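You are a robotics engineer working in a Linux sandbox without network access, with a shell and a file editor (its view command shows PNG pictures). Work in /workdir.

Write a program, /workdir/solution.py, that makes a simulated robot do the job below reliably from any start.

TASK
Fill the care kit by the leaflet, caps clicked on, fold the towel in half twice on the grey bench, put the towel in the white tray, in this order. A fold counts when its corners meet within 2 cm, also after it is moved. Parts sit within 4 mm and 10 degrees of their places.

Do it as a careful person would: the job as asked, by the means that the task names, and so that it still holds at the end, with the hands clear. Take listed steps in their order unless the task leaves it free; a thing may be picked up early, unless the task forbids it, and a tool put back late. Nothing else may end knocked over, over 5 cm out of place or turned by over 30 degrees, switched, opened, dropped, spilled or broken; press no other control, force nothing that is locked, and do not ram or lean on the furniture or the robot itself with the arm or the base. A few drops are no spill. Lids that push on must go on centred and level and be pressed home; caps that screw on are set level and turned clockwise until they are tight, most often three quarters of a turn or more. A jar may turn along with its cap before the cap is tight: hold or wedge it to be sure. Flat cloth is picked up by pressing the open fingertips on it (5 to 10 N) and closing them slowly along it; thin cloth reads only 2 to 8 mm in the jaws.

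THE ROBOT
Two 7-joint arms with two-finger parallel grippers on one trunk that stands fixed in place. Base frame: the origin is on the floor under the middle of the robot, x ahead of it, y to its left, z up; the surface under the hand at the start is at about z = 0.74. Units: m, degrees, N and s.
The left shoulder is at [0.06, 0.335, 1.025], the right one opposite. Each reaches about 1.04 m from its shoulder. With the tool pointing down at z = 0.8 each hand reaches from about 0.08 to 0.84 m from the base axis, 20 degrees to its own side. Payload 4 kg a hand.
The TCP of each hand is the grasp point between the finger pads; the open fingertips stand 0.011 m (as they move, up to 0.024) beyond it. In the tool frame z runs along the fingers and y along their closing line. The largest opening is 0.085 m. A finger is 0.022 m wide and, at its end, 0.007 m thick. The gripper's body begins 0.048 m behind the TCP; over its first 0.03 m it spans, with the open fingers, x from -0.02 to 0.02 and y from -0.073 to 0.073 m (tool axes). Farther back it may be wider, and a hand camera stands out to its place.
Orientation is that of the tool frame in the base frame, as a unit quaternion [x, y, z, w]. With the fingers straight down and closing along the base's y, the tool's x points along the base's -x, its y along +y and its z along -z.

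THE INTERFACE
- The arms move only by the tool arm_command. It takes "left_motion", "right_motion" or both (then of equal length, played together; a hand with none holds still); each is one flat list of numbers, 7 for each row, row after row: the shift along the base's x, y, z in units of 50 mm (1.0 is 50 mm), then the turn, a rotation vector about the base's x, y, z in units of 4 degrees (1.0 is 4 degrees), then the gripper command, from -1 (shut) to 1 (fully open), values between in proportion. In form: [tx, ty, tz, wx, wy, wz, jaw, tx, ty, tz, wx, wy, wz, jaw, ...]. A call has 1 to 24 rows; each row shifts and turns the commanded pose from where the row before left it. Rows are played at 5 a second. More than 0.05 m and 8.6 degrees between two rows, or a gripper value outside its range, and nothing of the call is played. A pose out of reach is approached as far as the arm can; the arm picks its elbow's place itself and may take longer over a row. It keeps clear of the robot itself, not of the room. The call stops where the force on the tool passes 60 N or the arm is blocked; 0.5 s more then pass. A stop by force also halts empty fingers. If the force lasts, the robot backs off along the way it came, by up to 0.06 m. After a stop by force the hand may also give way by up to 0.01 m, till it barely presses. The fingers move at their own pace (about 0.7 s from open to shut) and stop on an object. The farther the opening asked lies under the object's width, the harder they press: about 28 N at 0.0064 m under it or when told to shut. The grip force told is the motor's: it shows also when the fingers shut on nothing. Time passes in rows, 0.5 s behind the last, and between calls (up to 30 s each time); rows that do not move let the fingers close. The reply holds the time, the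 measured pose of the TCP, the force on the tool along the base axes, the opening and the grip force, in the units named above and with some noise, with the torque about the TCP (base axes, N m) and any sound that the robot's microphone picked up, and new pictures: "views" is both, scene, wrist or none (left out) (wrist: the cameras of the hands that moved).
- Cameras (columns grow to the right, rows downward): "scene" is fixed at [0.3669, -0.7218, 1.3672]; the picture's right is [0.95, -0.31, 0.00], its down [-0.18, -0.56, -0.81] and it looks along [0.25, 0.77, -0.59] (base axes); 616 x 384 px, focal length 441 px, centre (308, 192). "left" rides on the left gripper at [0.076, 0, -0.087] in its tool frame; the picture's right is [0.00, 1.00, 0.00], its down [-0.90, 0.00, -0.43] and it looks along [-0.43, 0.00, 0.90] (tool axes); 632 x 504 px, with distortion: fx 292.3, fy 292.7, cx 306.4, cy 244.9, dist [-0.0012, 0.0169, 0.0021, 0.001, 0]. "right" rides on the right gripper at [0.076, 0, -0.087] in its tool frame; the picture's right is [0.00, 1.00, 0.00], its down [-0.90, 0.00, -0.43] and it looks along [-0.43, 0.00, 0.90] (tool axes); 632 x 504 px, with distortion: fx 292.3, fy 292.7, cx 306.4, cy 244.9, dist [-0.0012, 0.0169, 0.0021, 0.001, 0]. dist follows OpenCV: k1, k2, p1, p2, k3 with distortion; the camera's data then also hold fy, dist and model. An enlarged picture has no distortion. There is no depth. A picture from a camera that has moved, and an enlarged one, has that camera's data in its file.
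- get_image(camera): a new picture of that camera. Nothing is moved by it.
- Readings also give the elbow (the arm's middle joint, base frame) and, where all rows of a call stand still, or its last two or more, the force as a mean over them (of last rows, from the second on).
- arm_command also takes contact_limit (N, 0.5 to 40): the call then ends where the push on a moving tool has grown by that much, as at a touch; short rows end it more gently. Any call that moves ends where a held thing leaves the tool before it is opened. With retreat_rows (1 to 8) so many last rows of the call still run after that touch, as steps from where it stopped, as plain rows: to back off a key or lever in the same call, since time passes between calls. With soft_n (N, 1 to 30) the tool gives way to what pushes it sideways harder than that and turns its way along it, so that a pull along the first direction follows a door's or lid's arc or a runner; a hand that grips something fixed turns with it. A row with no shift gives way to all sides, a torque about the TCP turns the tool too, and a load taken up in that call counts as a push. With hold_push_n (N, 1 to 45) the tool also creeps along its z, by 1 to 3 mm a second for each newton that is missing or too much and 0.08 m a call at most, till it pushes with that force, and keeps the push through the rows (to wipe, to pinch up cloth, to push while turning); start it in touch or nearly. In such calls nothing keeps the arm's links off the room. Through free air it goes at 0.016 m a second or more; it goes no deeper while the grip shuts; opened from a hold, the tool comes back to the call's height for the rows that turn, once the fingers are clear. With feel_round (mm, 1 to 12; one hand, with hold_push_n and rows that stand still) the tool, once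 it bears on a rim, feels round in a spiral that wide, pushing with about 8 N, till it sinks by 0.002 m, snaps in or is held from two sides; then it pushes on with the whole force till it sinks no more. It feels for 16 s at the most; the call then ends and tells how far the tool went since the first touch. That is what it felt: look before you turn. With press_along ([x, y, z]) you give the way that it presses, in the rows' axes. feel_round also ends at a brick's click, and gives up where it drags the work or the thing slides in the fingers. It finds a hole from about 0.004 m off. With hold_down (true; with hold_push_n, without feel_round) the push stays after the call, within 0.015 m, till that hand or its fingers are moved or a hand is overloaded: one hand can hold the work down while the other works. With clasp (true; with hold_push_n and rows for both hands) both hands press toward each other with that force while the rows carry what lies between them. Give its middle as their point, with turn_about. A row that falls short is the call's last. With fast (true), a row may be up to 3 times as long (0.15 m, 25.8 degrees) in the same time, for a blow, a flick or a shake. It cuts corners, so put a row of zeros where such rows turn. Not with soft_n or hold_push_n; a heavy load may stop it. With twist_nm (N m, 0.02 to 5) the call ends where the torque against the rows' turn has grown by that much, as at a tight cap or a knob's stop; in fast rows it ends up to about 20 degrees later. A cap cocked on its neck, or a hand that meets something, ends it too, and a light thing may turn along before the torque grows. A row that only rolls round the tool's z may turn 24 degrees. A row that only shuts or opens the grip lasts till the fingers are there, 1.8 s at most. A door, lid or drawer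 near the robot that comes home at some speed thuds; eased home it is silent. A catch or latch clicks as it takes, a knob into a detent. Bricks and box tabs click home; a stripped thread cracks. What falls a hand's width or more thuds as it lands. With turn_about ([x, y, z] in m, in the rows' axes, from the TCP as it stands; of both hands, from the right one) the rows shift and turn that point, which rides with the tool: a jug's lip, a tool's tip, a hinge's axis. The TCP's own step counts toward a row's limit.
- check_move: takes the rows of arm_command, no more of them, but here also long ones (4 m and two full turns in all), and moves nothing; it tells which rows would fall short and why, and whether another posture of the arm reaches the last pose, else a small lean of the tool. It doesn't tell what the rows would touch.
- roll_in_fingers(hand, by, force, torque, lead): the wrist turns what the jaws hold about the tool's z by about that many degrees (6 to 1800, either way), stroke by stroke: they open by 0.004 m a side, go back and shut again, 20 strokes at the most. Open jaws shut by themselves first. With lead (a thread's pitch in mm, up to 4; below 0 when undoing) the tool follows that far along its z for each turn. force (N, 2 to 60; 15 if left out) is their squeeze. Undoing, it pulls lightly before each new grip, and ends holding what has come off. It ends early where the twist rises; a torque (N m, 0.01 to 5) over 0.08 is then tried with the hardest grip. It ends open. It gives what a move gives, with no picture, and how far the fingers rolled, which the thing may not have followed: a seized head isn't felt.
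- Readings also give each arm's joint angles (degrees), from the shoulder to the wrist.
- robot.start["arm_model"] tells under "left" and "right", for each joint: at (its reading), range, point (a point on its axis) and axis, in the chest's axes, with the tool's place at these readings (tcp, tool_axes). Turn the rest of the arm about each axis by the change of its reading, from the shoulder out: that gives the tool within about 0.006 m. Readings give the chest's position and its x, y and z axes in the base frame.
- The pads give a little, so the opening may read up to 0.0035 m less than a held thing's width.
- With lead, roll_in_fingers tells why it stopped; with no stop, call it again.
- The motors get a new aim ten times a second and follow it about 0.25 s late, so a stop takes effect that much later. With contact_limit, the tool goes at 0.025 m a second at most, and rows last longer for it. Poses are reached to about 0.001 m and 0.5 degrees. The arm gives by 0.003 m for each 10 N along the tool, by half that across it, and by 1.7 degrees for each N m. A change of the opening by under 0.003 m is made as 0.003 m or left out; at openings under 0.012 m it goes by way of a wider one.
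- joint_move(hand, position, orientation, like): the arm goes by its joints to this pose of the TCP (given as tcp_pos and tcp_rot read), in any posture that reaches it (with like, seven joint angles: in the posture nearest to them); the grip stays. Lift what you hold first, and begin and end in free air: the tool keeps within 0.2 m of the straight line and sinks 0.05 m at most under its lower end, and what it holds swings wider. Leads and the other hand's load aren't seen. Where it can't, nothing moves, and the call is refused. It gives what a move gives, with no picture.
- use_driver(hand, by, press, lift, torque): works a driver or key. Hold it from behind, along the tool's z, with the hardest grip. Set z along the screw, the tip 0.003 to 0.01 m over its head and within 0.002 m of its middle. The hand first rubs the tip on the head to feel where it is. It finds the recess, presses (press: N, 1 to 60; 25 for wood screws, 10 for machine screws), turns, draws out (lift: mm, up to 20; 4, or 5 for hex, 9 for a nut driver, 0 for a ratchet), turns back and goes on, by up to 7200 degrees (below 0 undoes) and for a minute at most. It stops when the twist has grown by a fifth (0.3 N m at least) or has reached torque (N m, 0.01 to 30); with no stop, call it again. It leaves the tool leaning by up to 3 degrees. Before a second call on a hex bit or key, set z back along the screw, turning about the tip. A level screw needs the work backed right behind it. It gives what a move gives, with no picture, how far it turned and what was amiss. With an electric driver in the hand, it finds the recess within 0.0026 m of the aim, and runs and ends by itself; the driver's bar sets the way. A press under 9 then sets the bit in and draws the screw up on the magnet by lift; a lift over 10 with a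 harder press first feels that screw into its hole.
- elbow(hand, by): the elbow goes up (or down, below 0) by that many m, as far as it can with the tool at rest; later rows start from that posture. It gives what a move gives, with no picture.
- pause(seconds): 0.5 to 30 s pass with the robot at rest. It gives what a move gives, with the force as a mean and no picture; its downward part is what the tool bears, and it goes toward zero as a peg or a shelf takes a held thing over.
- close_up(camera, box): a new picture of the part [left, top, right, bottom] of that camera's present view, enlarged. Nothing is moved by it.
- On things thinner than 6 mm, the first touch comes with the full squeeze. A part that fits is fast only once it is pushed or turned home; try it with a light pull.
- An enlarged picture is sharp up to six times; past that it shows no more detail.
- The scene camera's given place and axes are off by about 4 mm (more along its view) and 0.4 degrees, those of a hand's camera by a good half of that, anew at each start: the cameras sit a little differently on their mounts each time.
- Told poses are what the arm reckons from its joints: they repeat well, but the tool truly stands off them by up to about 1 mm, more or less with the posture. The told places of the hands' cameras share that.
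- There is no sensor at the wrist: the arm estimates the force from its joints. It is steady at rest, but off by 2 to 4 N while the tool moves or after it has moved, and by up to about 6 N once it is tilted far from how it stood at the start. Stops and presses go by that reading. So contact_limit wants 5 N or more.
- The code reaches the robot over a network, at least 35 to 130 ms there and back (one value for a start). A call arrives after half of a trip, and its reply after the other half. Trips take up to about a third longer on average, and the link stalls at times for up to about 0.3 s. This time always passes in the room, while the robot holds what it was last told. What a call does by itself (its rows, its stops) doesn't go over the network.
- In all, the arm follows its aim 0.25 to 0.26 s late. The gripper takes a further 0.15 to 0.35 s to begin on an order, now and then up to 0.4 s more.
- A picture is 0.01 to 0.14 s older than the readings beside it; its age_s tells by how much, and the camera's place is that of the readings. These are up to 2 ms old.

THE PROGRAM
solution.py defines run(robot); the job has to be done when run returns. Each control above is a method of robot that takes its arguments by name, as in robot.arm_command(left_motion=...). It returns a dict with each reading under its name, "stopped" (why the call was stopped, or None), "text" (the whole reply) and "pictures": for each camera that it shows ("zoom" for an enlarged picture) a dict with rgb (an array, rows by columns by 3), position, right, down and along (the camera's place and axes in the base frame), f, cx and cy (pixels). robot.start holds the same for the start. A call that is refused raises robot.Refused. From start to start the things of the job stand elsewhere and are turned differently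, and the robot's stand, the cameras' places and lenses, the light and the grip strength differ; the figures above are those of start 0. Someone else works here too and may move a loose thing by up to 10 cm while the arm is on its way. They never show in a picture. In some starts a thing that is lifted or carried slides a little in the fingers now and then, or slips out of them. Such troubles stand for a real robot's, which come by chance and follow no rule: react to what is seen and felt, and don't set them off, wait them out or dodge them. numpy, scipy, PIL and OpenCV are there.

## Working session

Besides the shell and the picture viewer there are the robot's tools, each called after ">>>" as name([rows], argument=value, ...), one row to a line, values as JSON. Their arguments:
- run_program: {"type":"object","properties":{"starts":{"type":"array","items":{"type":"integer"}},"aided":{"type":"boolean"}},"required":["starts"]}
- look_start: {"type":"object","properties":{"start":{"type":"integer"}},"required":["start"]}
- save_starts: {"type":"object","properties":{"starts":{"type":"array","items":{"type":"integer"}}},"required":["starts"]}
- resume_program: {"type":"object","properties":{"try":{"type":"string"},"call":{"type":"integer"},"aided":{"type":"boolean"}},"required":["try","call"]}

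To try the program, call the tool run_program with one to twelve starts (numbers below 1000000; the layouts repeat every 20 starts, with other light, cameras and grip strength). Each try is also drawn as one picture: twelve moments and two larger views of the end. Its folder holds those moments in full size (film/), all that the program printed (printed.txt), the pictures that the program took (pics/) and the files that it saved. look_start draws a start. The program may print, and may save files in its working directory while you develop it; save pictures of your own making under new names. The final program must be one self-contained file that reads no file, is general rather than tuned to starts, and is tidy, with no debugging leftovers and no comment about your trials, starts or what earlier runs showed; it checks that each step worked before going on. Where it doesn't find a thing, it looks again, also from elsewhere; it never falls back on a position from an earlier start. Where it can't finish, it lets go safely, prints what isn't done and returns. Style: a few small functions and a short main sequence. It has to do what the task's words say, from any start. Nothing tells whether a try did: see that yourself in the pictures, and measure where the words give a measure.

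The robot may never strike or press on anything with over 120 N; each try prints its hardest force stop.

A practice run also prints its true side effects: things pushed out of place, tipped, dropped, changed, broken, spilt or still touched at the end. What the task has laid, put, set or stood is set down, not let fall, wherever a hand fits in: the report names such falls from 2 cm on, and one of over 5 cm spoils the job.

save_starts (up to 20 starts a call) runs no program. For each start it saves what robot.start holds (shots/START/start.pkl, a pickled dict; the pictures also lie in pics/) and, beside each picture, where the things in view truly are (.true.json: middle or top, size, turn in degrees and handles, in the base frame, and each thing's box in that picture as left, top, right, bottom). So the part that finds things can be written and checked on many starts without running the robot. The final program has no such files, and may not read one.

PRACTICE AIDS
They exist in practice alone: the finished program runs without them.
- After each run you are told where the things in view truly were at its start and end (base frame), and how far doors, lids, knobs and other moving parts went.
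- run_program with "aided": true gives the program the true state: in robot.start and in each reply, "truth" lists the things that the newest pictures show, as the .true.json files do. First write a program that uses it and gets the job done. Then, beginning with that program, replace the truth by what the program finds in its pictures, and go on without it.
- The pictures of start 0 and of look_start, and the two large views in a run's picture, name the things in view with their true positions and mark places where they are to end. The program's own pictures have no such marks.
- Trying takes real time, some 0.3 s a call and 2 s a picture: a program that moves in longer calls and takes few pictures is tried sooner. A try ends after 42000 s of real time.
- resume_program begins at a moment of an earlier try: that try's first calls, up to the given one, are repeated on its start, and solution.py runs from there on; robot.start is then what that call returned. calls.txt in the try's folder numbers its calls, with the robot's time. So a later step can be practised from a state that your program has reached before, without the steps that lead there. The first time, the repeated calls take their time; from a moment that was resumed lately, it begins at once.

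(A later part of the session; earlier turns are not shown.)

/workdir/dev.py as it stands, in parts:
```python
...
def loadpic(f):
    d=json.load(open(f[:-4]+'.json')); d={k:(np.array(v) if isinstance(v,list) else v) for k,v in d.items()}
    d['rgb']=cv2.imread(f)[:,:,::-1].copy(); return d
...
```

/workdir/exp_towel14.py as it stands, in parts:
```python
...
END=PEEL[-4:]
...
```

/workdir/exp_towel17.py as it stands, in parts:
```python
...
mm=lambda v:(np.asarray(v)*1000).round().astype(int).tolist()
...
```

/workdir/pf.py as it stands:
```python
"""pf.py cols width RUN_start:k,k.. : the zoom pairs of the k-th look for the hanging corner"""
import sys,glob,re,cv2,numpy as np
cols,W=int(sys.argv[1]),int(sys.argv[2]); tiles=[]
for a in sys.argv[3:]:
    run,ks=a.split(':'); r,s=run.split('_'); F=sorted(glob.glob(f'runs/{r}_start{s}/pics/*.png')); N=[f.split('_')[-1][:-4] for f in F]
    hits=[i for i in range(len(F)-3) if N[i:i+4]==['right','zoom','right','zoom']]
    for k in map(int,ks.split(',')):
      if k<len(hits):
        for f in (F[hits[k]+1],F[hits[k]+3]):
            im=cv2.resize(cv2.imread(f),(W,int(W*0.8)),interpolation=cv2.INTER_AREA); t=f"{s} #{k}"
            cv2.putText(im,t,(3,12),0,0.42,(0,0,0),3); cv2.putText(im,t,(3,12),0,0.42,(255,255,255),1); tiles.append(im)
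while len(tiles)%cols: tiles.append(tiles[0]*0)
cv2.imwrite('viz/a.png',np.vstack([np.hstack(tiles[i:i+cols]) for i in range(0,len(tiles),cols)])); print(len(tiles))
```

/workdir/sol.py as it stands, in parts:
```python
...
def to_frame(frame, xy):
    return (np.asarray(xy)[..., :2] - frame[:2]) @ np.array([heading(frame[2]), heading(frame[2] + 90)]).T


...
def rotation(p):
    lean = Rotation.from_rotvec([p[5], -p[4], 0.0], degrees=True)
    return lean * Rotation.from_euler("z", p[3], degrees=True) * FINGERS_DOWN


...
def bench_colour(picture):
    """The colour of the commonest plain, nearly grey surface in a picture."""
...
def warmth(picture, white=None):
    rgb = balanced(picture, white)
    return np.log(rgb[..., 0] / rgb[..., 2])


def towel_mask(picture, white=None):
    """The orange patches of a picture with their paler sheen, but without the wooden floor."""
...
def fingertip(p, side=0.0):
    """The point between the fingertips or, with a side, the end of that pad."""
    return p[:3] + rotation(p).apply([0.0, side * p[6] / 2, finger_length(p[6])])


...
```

```bash
cd /workdir && python3 pf.py 6 250 060_243:0,1 060_253:0 060_254:0 060_245:1 060_248:1 060_240:0,1 060_242:0 060_247:0 060_252:1 060_254:2; awk '/KIT done/{f=1} f' runs/060_start254/log.txt | grep -A3 -m1 "^rightgrip" | cut -c1-220
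```

```text
24
rightgrip  t330.2 real694 stop=None |l [0.459, 0.078, 0.86] F[-0.2, -1.2, -5.1] w3.3 |r [0.476, 0.024, 0.819] F[-2.7, -1.1, 0.1] w3.0
      [[517, 9, 14], [599, 206, 1], [355, 264, 1], [470, 12, 55]] 0.56 0.868
Beginning anew: the right hand did not get the corner
look area 0.0495 t341.8 real737 stop=None |l [0.51, 0.11, 1.094] F[-2.3, 0.6, -0.9] w85.1 |r [0.48, -0.251, 1.022] F[-1.5, -0.5, 0.2] w85.1
```

View /workdir/viz/a.png

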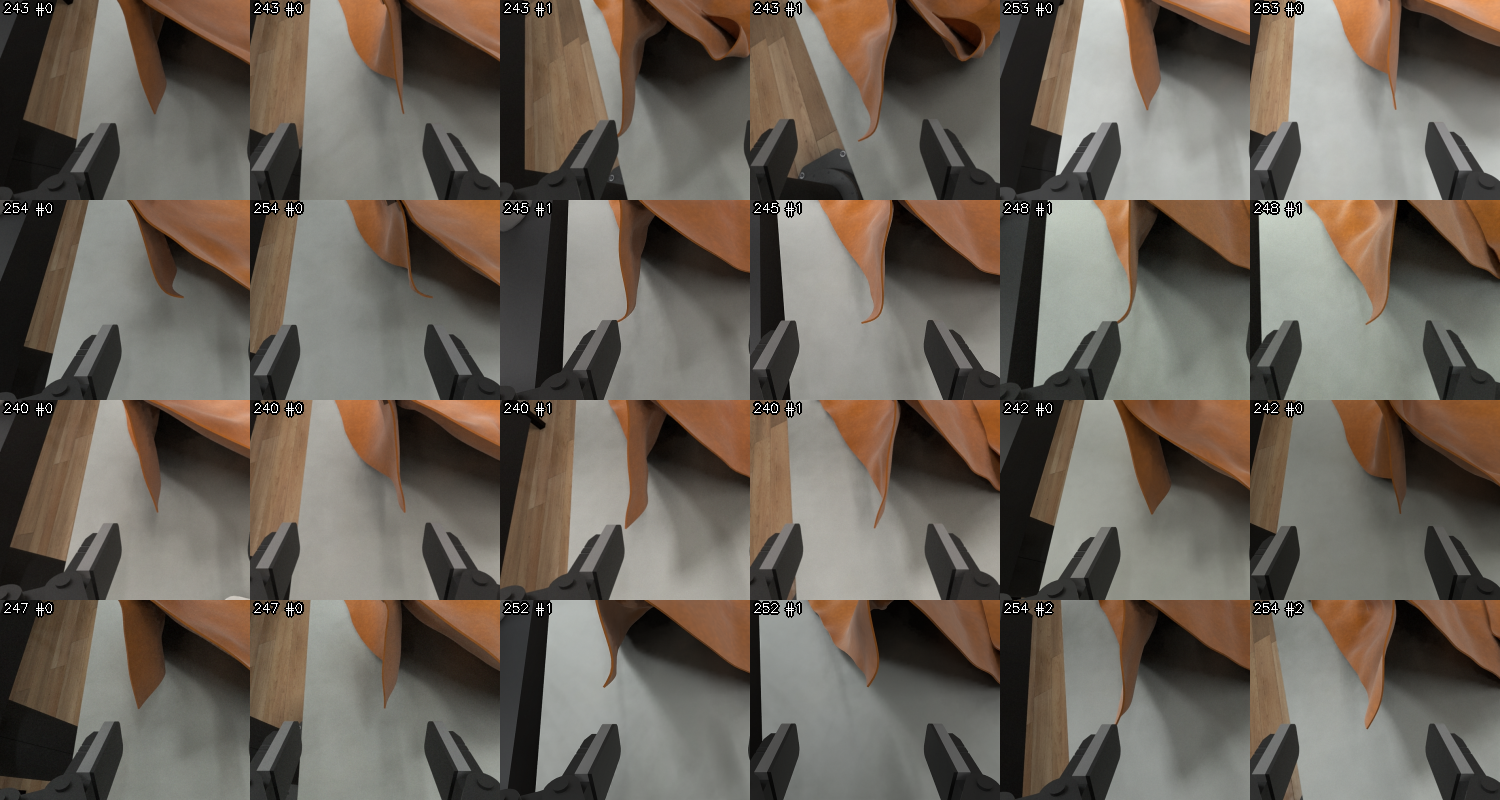

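```bash
cd /workdir && grep -h "^bench" runs/060_start2*/log.txt; python3 pv3.py 4 370 0.09 060 3 243:18,19,20r,21,22r,23,24r,31; awk '/KIT done/{f=1} f' runs/060_start243/log.txt | grep -E "^(under|gripped)" | cut -c1-150
```

```text
bench [0.3498, 0.4075, 0.2233] [-1.4  4.1 -1.8  8.1  1.9 -1.9] 0.8
bench [0.2472, 0.3607, -0.0104] [ 0.4 -0.2 -0.2  1.4  1.9 -1. ] 0.96
bench [0.2973, 0.3096, 0.008] [ 1.2  0.6 -5.4  2.7  2.8 -0.1] 0.96
bench [0.3493, 0.3099, 0.0992] [ 1.6  1.7 -1.8  3.5 -4.1 -0.1] 0.96
bench [0.199, 0.3094, 0.0616] [-1.2 -1.6 -0.3 -1.5  3.8  0.2] 0.95
bench [0.3977, 0.2602, -0.0666] [-0.2  1.5  0.6 -1.8  2.6 -0.3] 0.95
bench [0.1987, 0.3106, 0.1602] [-0.2  1.1  2.1 -0.5 -2.9  0. ] 0.91
bench [0.3491, 0.4093, 0.0774] [ 1.   1.2 -4.2  5.5  1.6  0.9] 0.96
bench [0.198, 0.3099, -0.1322] [ 1.2 -0.3  0.6  3.  -3.2 -0.1] 0.93
bench [0.299, 0.309, 0.0134] [-0.2  1.7 -0.5 -1.2 -0.5 -0.4] 0.96
bench [0.2986, 0.3598, 0.2744] [-0.8  0.8  1.2  4.8 -1.  -0.6] 0.94
8
under      t556.2 real1774 stop=None |l [0.435, 0.315, 0.783] F[0.5, -0.3, -0.8] w79.2 |r [0.427, 0.058, 0.778] F[-2.4, 0.6, -1.2] w1.9
gripped    t561.0 real1804 stop=None |l [0.436, 0.337, 0.749] F[1.6, 1.3, -1.4] w0.0 |r [0.427, 0.058, 0.778] F[-2.3, 0.9, -1.0] w1.9
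under      t586.0 real1958 stop=None |l [0.435, 0.316, 0.784] F[1.2, 0.9, 0.5] w78.4 |r [0.427, 0.058, 0.778] F[-1.7, -0.3, -3.0] w1.9
gripped    t590.8 real1986 stop=None |l [0.436, 0.338, 0.751] F[0.7, 1.1, -0.7] w0.0 |r [0.427, 0.058, 0.778] F[-1.5, -0.1, -3.3] w1.9
under      t615.5 real2138 stop=None |l [0.435, 0.315, 0.786] F[1.7, 1.3, -0.1] w78.4 |r [0.427, 0.058, 0.778] F[-2.0, -0.1, -2.5] w1.9
gripped    t620.5 real2173 stop=None |l [0.435, 0.336, 0.752] F[1.1, 0.3, -0.1] w10.4 |r [0.427, 0.058, 0.778] F[-2.0, 0.0, -3.1] w1.9
under      t715.0 real2535 stop=None |l [0.434, 0.314, 0.783] F[1.0, 0.7, -0.5] w79.2 |r [0.427, 0.057, 0.779] F[-1.9, -0.8, -2.0] w1.9
gripped    t719.6 real2552 stop=None |l [0.435, 0.336, 0.75] F[-0.4, 1.3, 1.2] w1.9 |r [0.427, 0.057, 0.779] F[-1.8, -0.8, -2.0] w1.9
```

View /workdir/viz/a.png

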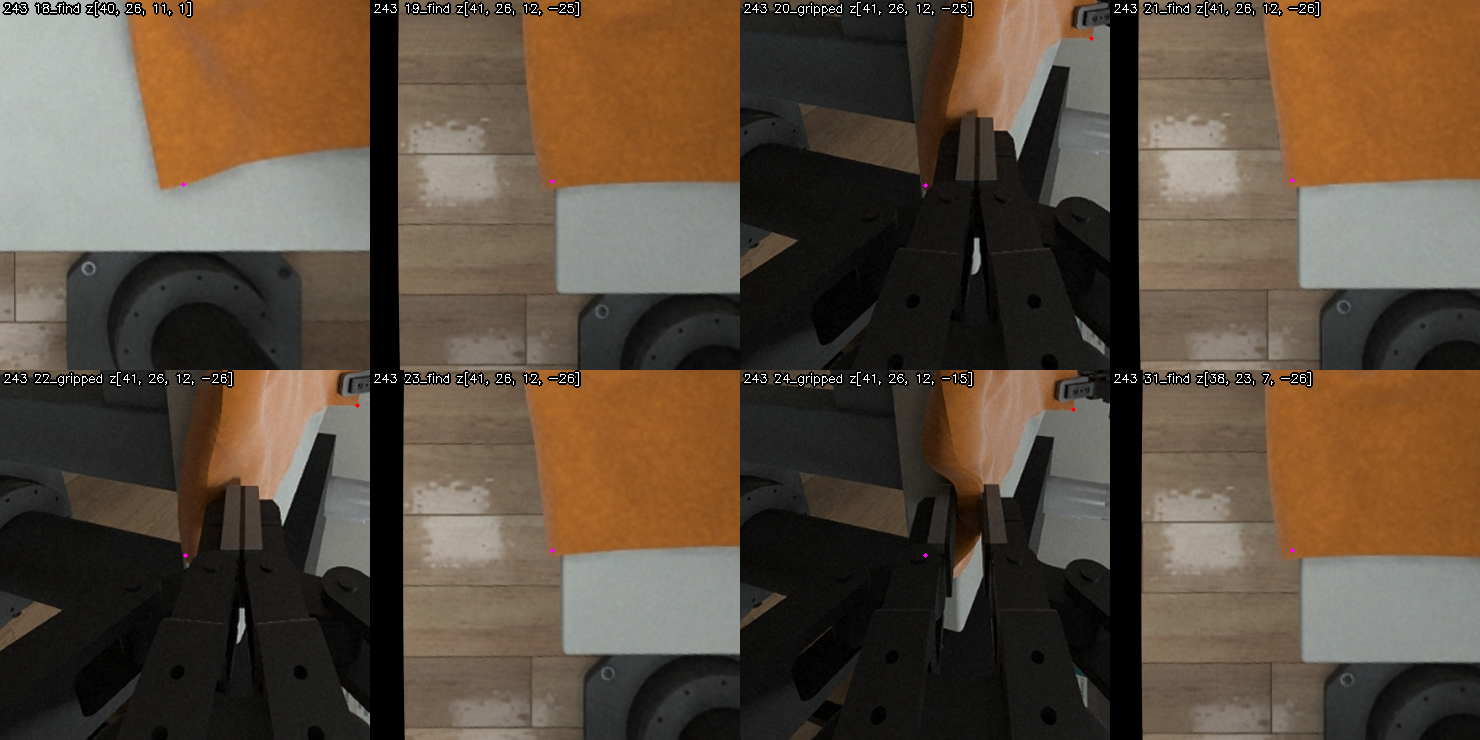

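```bash
cd /workdir && cat > t35.py <<'E'
"""left grips at the edge: corner's place after the pull (out from the edge, z), width, corner in the tool"""
import sys,glob,re,ast,numpy as np,dev
for run in sys.argv[1:]:
  for d in sorted(glob.glob(f'runs/{run}_start*')):
    s=int(d.split('start')[-1]); L=open(d+'/log.txt').read().split('\n'); left=None; out=[]
    for i,l in enumerate(L):
        if l.startswith('bench'): left=ast.literal_eval(re.search(r'\[.*?\]',l)[0])[1]*1000
        if l.startswith('slid'):
            c=np.array(ast.literal_eval(re.search(r'\[\[.*\]\]',L[i+1])[0])); ks=np.argsort(c[:,0]-c[:,1])
        if l.startswith('   edge'): over=float(l.split()[-1])*1000
        if l.startswith('gripped'):
            w=float(re.search(r'w([\d.]+) \|r',l)[1]); g=L[i+2].split('left off')[1].split(' w')[0] if 'left off' in L[i+2] else '-'
            near=[k for k in ks if abs(c[k,1]-left)<45 and c[k,0]<c[ks[0],0]+50]
            out.append(f"{''.join(f'c{k}({c[k,1]-left:.0f},{c[k,2]})' for k in near)} o{over:.0f} w{w} {g.replace(' ','')}")
    print(s,' | '.join(o for o in out if o.count('c')<=1))
E
python3 t35.py 059 060
```

```text
220 c2(22,-13) o21 w2.0 [[-35,-2,-23]] | c1(15,-20) o14 w2.0 [[-29,-5,-24]]
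221 c2(24,-7) o24 w1.6 [[-34,1,-23]] | c1(4,-23) o16 w1.9 [[-18,-9,3]]
223 c2(24,-4) o25 w1.7 [[-35,0,-21]] | c1(14,-18) o22 w2.1 [[-25,-7,-16]]
225 c2(26,-6) o24 w1.5 [[-34,3,-25]] | c1(10,-22) o20 w1.5 [[-33,-5,-27]]
226 c2(25,-3) o24 w2.1 [[-34,0,-21]] | c1(14,-15) o21 w2.1 [[-23,-11,-15]]
227 c2(25,-8) o23 w2.1 [[-36,0,-22]] | c1(3,-27) o21 w2.1 [[-33,-8,-28]]
228 c2(25,-5) o23 w2.0 [[-36,0,-23]] | c1(16,-19) o21 w2.0 [[-33,-3,-25]]
229 c2(22,-6) o21 w1.9 [[-36,0,-21]]
230 c2(26,-6) o25 w2.1 [[-35,4,-23]] | c1(12,-20) o17 w1.5 [[-35,-5,-25]]
231 c2(25,-8) o23 w1.7 [[-34,1,-23]]
235 c2(24,-6) o23 w1.9 [[-35,1,-22]] | c1(18,-13) o23 w1.9 [[-25,-11,-17]]
236 c2(25,-3) o24 w1.6 [[-34,0,-22]] | c1(10,-20) o19 w1.6 [[-28,-9,-22]]
240 c2(24,-2) o23 w1.6 [[-40,-1,-19]] | c1(14,-20) o17 w2.9 - | c1(4,-20) o17 w2.1 [[-23,0,2]]
241 c2(24,-8) o24 w2.0 [[-33,2,-23]] | c1(12,-21) o19 w2.0 [[-17,-10,1]]
242 c2(24,-3) o24 w2.0 [[-36,0,-22]] | c1(1,-27) o14 w2.0 [[-29,-4,-19]]
243 c3(1,-25) o15 w0.0 - | c3(2,-26) o14 w0.0 - | c3(4,-26) o15 w10.4 - | c3(3,-26) o16 w1.9 [[-26,-14,-8]]
244 
245 c2(22,-19) o21 w2.0 [[-20,2,-30]] | c1(20,-11) o19 w2.0 [[-34,-3,-22]]
247 c2(22,-1) o24 w2.0 [[-34,0,-20]] | c1(1,-27) o12 w2.0 [[-18,-11,-1]]
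248 c2(22,-5) o23 w1.4 [[-36,1,-22]] | c1(20,-14) o20 w2.2 [[-32,0,-23]]
249 c2(25,-3) o24 w1.8 [[-35,1,-22]] | c1(16,-19) o24 w2.1 [[-25,-12,-21]]
252 c2(25,-8) o25 w1.5 [[-34,0,-25]] | c1(21,-16) o23 w1.5 [[-26,-7,-23]]
253 c1(13,-19) o22 w2.1 [[-27,-8,-21]] | c2(26,-7) o25 w2.1 [[-34,-4,-25]]
254 c2(24,-9) o24 w1.9 [[-35,-2,-22]] | c1(6,-25) o20 w1.9 [[-23,-5,-14]]
```

```bash
cd /workdir && cat t33.py; cat > t36.py <<'E'
"""corners relative to the bottom one (3), in the folded towel's frame (x ahead along the side edge, y inward), at FOLD2 and END"""
import sys,glob,re,ast,numpy as np
from sol import *
A=[]
for run in sys.argv[1:]:
  for d in sorted(glob.glob(f'runs/{run}_start*')):
    s=int(d.split('start')[-1]); L=open(d+'/log.txt').read().split('\n'); o={}; ang=0
    for i,l in enumerate(L):
        if l.startswith('way'): ang=float(l.split()[1])-6*(run>='060')
        if l.startswith(('FOLD2','END')):
            c=np.array(ast.literal_eval(re.search(r'\[\[.*\]\]',L[i+1])[0])); a=ang if l[0]=='E' else 0
            o[l[0]]=np.c_[to_frame(np.r_[c[3,:2],a],c),c[:,2]-c[3,2]][:3].round().astype(int)
    if 'F' in o: print(s,*[f"{k} {str(v.tolist()).replace(' ','')}" for k,v in o.items()])
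    if len(o)==2: A.append([o['F'],o['E']])
A=np.array(A); print('median F',np.median(A[:,0],0).tolist(),'E',np.median(A[:,1],0).tolist())
E
python3 t36.py 059; python3 t36.py 060; python3 t33.py 059 | grep F2 | cut -c1-140
```

```text
import sys,glob,re,ast,numpy as np
def cs(L,i): return np.array(ast.literal_eval(L[i+1].strip().split(']]')[0]+']]'))
for run in sys.argv[1:]:
  for d in sorted(glob.glob(f'runs/{run}_start*')):
    L=open(d+'/log.txt').read().split('\n')
    I=[i for i,l in enumerate(L) if l.startswith('landed')]
    if not I: continue
    i=I[-1]; j=next(k for k in range(i,len(L)) if L[k].startswith('off')); arc=max(k for k in range(i) if L[k].startswith('arc'))
    a,b,c0=cs(L,i),cs(L,j),cs(L,arc); ne=[l for l in L[:i] if 'near err' in l][-1]; f=lambda v:','.join(map(str,v))
    ro=[l for l in L[:i] if 'right off' in l]; lo=[l for l in L[:i] if 'left off' in l]; sp=[l for l in L[:i] if l.startswith('span')][-1]
    g=lambda l:f(ast.literal_eval(re.search(r'\[\[.*\]\]',l)[0])[0])
    e=re.findall(r"\(\[(.*?)\], 'z', (-?\d+), 'gap', (-?\d+)\)",ne)
    print(d.split('start')[-1],f"R: grip {g(ro[-1])} est {e[1][0].replace(' ','')} c3moved {f(b[3]-c0[3])} landed {f(a[0]-a[3])} off {f(b[0]-b[3])} | L: grip {g(lo[-1])} est {e[0][0].replace(' ','')} c2moved {f(b[2]-c0[2])} landed {f(a[1]-a[2])} off {f(b[1]-b[2])} {sp}")
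    k=[k for k in range(j,len(L)) if L[k].startswith('over ')]
    if k:
        k=k[0]; m=next(n for n in range(k,len(L)) if L[n].startswith('off')); a,b=cs(L,k),cs(L,m); lo=[l for l in L[:k] if 'left off' in l][-1]; se=[l for l in L[:k] if 'stack err' in l][-1]
        print('      F2 grip',lo.strip()[9:],se.strip()[5:],'over',f(a[1]-a[3]),f(a[2]-a[3]),'off',f(b[1]-b[3]),f(b[2]-b[3]),'c3 moved',f(b[3]-cs(L,j)[3]))
220 F [[-3,4,2],[8,-1,7],[5,1,7]] E [[0,2,13],[9,5,12],[5,8,14]]
221 F [[-13,5,3],[-2,-2,17],[-7,2,11]] E [[-17,5,3],[-1,3,14],[-9,11,6]]
225 F [[-10,0,6],[4,0,16],[1,7,10]] E [[-9,2,8],[2,7,14],[-3,16,6]]
226 F [[-3,2,5],[8,-1,13],[2,-1,16]] E [[-5,-3,14],[4,-3,16],[0,1,18]]
227 F [[-9,3,8],[3,5,15],[8,7,14]] E [[-15,-2,2],[-8,12,15],[-3,18,12]]
228 F [[-3,1,2],[-2,2,9],[-1,5,10]] E [[-36,-13,3],[-39,-7,10],[-41,-3,10]]
230 F [[-1,-2,7],[0,-5,14],[7,-6,13]] E [[-5,-3,4],[-3,1,12],[0,3,12]]
235 F [[0,2,2],[4,3,14],[-1,2,17]] E [[-7,-3,15],[-14,3,21],[-17,5,20]]
236 F [[-5,2,2],[7,6,13],[4,3,16]] E [[-7,2,3],[6,20,10],[1,17,14]]
median F [[-3.0, 2.0, 3.0], [4.0, 0.0, 14.0], [2.0, 2.0, 13.0]] E [[-7.0, -2.0, 4.0], [-1.0, 3.0, 14.0], [-3.0, 8.0, 12.0]]
240 F [[0,1,2],[7,23,10],[1,-2,13]] E [[-2,0,2],[6,28,6],[-5,7,4]]
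241 F [[3,-6,4],[23,15,15],[15,-4,19]] E [[2,-5,3],[19,23,8],[10,6,10]]
242 F [[-1,-2,7],[-1,0,15],[6,-3,13]] E [[-1,-2,5],[-4,1,10],[3,2,10]]
245 F [[3,-8,7],[10,-1,5],[14,-8,6]] E [[6,-13,21],[12,0,15],[14,-5,14]]
247 F [[-6,-3,8],[15,8,16],[9,-6,18]] E [[-9,-5,5],[13,14,7],[-2,2,9]]
248 F [[1,-3,10],[11,-3,6],[15,-8,7]] E [[-3,-2,5],[11,2,4],[13,-1,5]]
249 F [[4,0,8],[16,-1,15],[8,-2,19]] E [[-2,-2,22],[15,7,17],[3,-2,22]]
252 F [[-7,1,2],[11,-6,11],[2,-1,9]] E [[-11,4,2],[5,0,9],[-3,10,6]]
253 F [[-14,2,2],[0,-2,14],[-15,-3,8]] E [[-16,-3,0],[-10,-2,10],[-17,-3,4]]
254 F [[5,-7,10],[10,14,26],[19,-11,29]] E [[2,-10,3],[-15,6,12],[2,-3,12]]
median F [[0.5, -2.5, 7.0], [10.5, -0.5, 14.5], [8.5, -3.5, 13.0]] E [[-2.0, -2.5, 4.0], [8.5, 4.0, 9.5], [2.5, 0.5, 9.5]]
      F2 grip [[-49, -3, -26], [-52, -8, -24]] w 2.7  err [[0, 0], [3, -4]] over 9,6,28 7,6,30 off 8,-1,7 5,1,7 c3 moved 3,39,0
      F2 grip [[-45, -7, -25], [-51, -9, -25]] w 2.6  err [[-12, 4], [-2, -4]] over -2,7,34 -6,8,29 off -2,-2,17 -7,2,11 c3 moved 4,17,0
      F2 grip [[-50, -11, -24], [-54, -10, -22]] w 2.2  err [[-5, -1], [-1, -6]] over 4,8,28 5,14,35 off 4,0,16 1,7,10 c3 moved 3,21,0
      F2 grip [[-50, -7, -20], [-55, -10, -23]] w 2.5  err [[-2, -1], [-1, -4]] over 5,6,24 3,2,28 off 8,-1,13 2,-1,16 c3 moved -27,37,0
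      F2 grip [[-56, -13, -21], [-52, -12, -23]] w 2.9  err [[-7, 1], [0, -3]] over 3,10,25 8,9,29 off 3,5,15 8,7,14 c3 moved 7,33,0
      F2 grip [[-56, -9, -21], [-55, -12, -23]] w 2.9  err [[-2, 2], [0, 0]] over -1,14,29 0,12,33 off -2,2,9 -1,5,10 c3 moved 20,37,0
      F2 grip [[-54, -11, -23], [-47, -10, -31]] w 2.5  err [[0, -1], [0, -3]] over 1,5,32 8,-1,37 off 0,-5,14 7,-6,13 c3 moved 25,42,0
      F2 grip [[-53, -8, -19], [-56, -13, -23]] w 2.9  err [[0, -1], [-2, -4]] over 5,5,20 -1,5,31 off 4,3,14 -1,2,17 c3 moved 18,40,0
      F2 grip [[-51, -8, -18], [-54, -12, -22]] w 2.3  err [[-1, 0], [1, -4]] over 5,11,23 3,7,29 off 7,6,13 4,3,16 c3 moved 20,32,0
```

```bash
cd /workdir && cat > t37.py <<'E'
"""budget of fold 2 along x"""
import sys,glob,re,ast,pickle,numpy as np
from sol import *
def cs(L,i): return np.array(ast.literal_eval(L[i+1].strip().split(']]')[0]+']]'))
for run in sys.argv[1:]:
  for d in sorted(glob.glob(f'runs/{run}_start*')):
    L=open(d+'/log.txt').read().split('\n'); F=glob.glob(d+'/snap_*_over.pkl')
    if not F: continue
    S=pickle.load(open(F[0],'rb')); p=S['pose']['left']; ft=fingertip(p); c=S['corners']
    k=next(k for k,l in enumerate(L) if l.startswith('over ')); g=max(i for i in range(k) if L[i].startswith('gripped')); f=max(i for i in range(g) if L[i].startswith('find'))
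    m=next(n for n in range(k,len(L)) if L[n].startswith('off'))
    se=ast.literal_eval([l for l in L[:k] if 'stack err' in l][-1].split('err')[1]); b=cs(L,f); o=np.argsort(b[:,1])[:2]; est=b[o[0],:2]+se[0]
    lo=[l for l in L[:k] if 'left off' in l][-1]; a=cs(L,k); e=cs(L,m); mm=lambda v:str((np.asarray(v)).round().astype(int).tolist()).replace(' ','')
    print(d[-3:],'c3-est',mm(b[3,:2]-est),'c0-est',mm(b[0,:2]-est),'moved',mm(e[3,:2]-b[3,:2]),mm(e[0,:2]-b[0,:2]),'yaw',round(p[3]-180,1),'tip-est',mm(ft[:2]*1000-est),'grip',lo.strip()[9:].replace(' ',''),
      'over',[mm(rotation(p).inv().apply(c[j]-ft)*1000) for j in(1,2)],'off-est',mm(e[1,:2]-est),mm(e[2,:2]-est))
E
python3 t37.py 059 060
```

```text
220 c3-est [0,0] c0-est [-3,4] moved [-2,1] [-2,1] yaw -0.5 tip-est [56,23] grip [[-49,-3,-26],[-52,-8,-24]]w2.7 over ['[-49,3,-22]', '[-51,2,-24]'] off-est [6,0] [3,2]
221 c3-est [12,-4] c0-est [2,4] moved [-1,1] [-4,-2] yaw -0.8 tip-est [57,23] grip [[-45,-7,-25],[-51,-9,-25]]w2.6 over ['[-48,1,-29]', '[-52,4,-24]'] off-est [9,-5] [4,-1]
225 c3-est [5,1] c0-est [1,6] moved [-7,-3] [-13,-8] yaw -0.8 tip-est [57,23] grip [[-50,-11,-24],[-54,-10,-22]]w2.2 over ['[-54,4,-23]', '[-53,-5,-24]'] off-est [2,-2] [-1,5]
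226 c3-est [2,1] c0-est [1,4] moved [-1,0] [-3,-1] yaw 2.4 tip-est [56,26] grip [[-50,-7,-20],[-55,-10,-23]]w2.5 over ['[-51,6,-19]', '[-53,7,-25]'] off-est [9,0] [3,0]
227 c3-est [7,-1] c0-est [0,3] moved [-11,-2] [-13,-3] yaw -2.0 tip-est [57,22] grip [[-56,-13,-21],[-52,-12,-23]]w2.9 over ['[-57,5,-20]', '[-52,3,-24]'] off-est [-1,2] [4,4]
228 c3-est [2,-2] c0-est [0,0] moved [0,0] [-1,-1] yaw -0.6 tip-est [57,23] grip [[-56,-9,-21],[-55,-12,-23]]w2.9 over ['[-56,-1,-20]', '[-55,-2,-24]'] off-est [0,0] [1,3]
230 c3-est [0,3] c0-est [0,1] moved [0,0] [-1,0] yaw 0.1 tip-est [56,24] grip [[-54,-11,-23],[-47,-10,-31]]w2.5 over ['[-55,0,-25]', '[-49,1,-32]'] off-est [0,-2] [7,-3]
235 c3-est [0,1] c0-est [2,4] moved [-1,0] [-3,-1] yaw -0.7 tip-est [57,24] grip [[-53,-8,-19],[-56,-13,-23]]w2.9 over ['[-53,9,-17]', '[-59,2,-26]'] off-est [3,4] [-2,3]
236 c3-est [1,0] c0-est [-1,4] moved [0,0] [-3,-2] yaw -0.5 tip-est [57,23] grip [[-51,-8,-18],[-54,-12,-22]]w2.3 over ['[-51,3,-16]', '[-53,3,-23]'] off-est [8,6] [5,3]
240 c3-est [0,0] c0-est [2,2] moved [0,0] [-2,-1] yaw -0.4 tip-est [55,20] grip [[-48,3,2],[-56,-7,-24]]w2.9 over ['[-49,-4,3]', '[-54,4,-23]'] off-est [7,23] [1,-2]
241 c3-est [1,1] c0-est [6,2] moved [-13,3] [-15,-4] yaw -0.7 tip-est [55,19] grip [[-40,0,-3],[-53,-7,-23]]w2.3 over ['[-46,-2,-1]', '[-53,3,-22]'] off-est [11,19] [3,0]
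242 c3-est [1,1] c0-est [2,1] moved [-1,0] [-3,-2] yaw -0.1 tip-est [56,20] grip [[-55,-8,-19],[-48,-8,-27]]w2.7 over ['[-56,-4,-17]', '[-49,-2,-26]'] off-est [-1,1] [6,-2]
245 c3-est [-1,8] c0-est [6,1] moved [-10,0] [-14,-1] yaw -0.2 tip-est [56,19] grip [[-59,-5,-12],[-54,-5,-23]]w2.5 over ['[-54,10,-9]', '[-50,12,-18]'] off-est [-1,7] [3,0]
247 c3-est [1,4] c0-est [4,0] moved [-8,3] [-17,4] yaw 0.3 tip-est [55,19] grip [[-42,-2,-13],[-55,-6,-22]]w2.7 over ['[-48,-4,-6]', '[-54,-4,-22]'] off-est [8,15] [2,1]
248 c3-est [0,4] c0-est [3,1] moved [-8,2] [-10,2] yaw -0.7 tip-est [56,19] grip [[-52,-2,-17],[-48,-6,-24]]w2.5 over ['[-52,5,-14]', '[-48,2,-22]'] off-est [3,3] [7,-2]
249 c3-est [1,0] c0-est [9,2] moved [-10,1] [-14,-1] yaw -0.2 tip-est [56,19] grip [[-47,-9,-20],[-56,-15,-22]]w2.8 over ['[-49,6,-18]', '[-57,2,-26]'] off-est [7,0] [-1,-1]
252 c3-est [2,1] c0-est [-1,5] moved [-5,0] [-9,-3] yaw 0.9 tip-est [55,20] grip [[-50,-4,-23],[-55,-8,-23]]w2.2 over ['[-49,9,-20]', '[-56,5,-21]'] off-est [8,-5] [-1,0]
253 c3-est [12,0] c0-est [1,1] moved [0,-1] [-3,0] yaw 0.8 tip-est [56,20] grip [[-39,-12,-19],[-57,-6,-19]]w2.3 over ['[-42,-5,-25]', '[-57,14,-17]'] off-est [12,-3] [-3,-4]
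254 c3-est [-1,4] c0-est [8,-1] moved [0,0] [-4,-2] yaw 1.5 tip-est [55,21] grip [[-55,-4,-10],[-48,-10,-28]]w3.0 over ['[-54,-6,-9]', '[-48,1,-34]'] off-est [9,18] [18,-7]
```

```bash
cd /workdir && ls runs/060_start243/pics | sed -n 200,215p; python3 - <<'E'
import glob,json,re,ast,cv2,numpy as np,dev
from sol import *
F=sorted(glob.glob('runs/060_start243/pics/*.png')); N=[f.split('_')[-1][:-4] for f in F]
i=[i for i in range(len(F)-3) if N[i:i+4]==['right','zoom','right','zoom']][0]
tiles=[]
for k in (0,2):
    w,z=dev.loadpic(F[i+k]),dev.loadpic(F[i+k+1]); print({a:b for a,b in z.items() if a!='rgb'},z['rgb'].shape)
    wm=warmth(z,bench_colour(w)); m=towel_mask(z,bench_colour(w))
    tiles.append(np.hstack([z['rgb'][:,:,::-1],cv2.applyColorMap(np.clip(wm*200+30,0,255).astype(np.uint8),cv2.COLORMAP_JET),np.dstack([m*255]*3).astype(np.uint8)]))
cv2.imwrite('viz/a.png',cv2.resize(np.vstack(tiles),None,fx=0.7,fy=0.7,interpolation=cv2.INTER_AREA))
E
```

```text
284_left.png
290_left.json
290_left.png
296_left.json
296_left.png
304_left.json
304_left.png
310_left.json
310_left.png
318_left.json
318_left.png
324_left.json
324_left.png
329_left.json
329_left.png
329_right.json
{'position': array([ 0.536 , -0.1585,  0.9267]), 'right': array([ 0.9342, -0.0792, -0.3477]), 'down': array([-0.2352, -0.8698, -0.4337]), 'along': array([-0.2681,  0.487 , -0.8313]), 'f': 583.9, 'cx': 470.6, 'cy': 241.7, 'age_s': 0.037} (504, 632, 3)
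{'position': array([ 0.489 , -0.1552,  0.9443]), 'right': array([ 0.9343, -0.0795, -0.3474]), 'down': array([-0.2353, -0.87  , -0.4334]), 'along': array([-0.2678,  0.4867, -0.8315]), 'f': 565.9, 'cx': 286.5, 'cy': 243.9, 'age_s': 0.027} (504, 632, 3)
```

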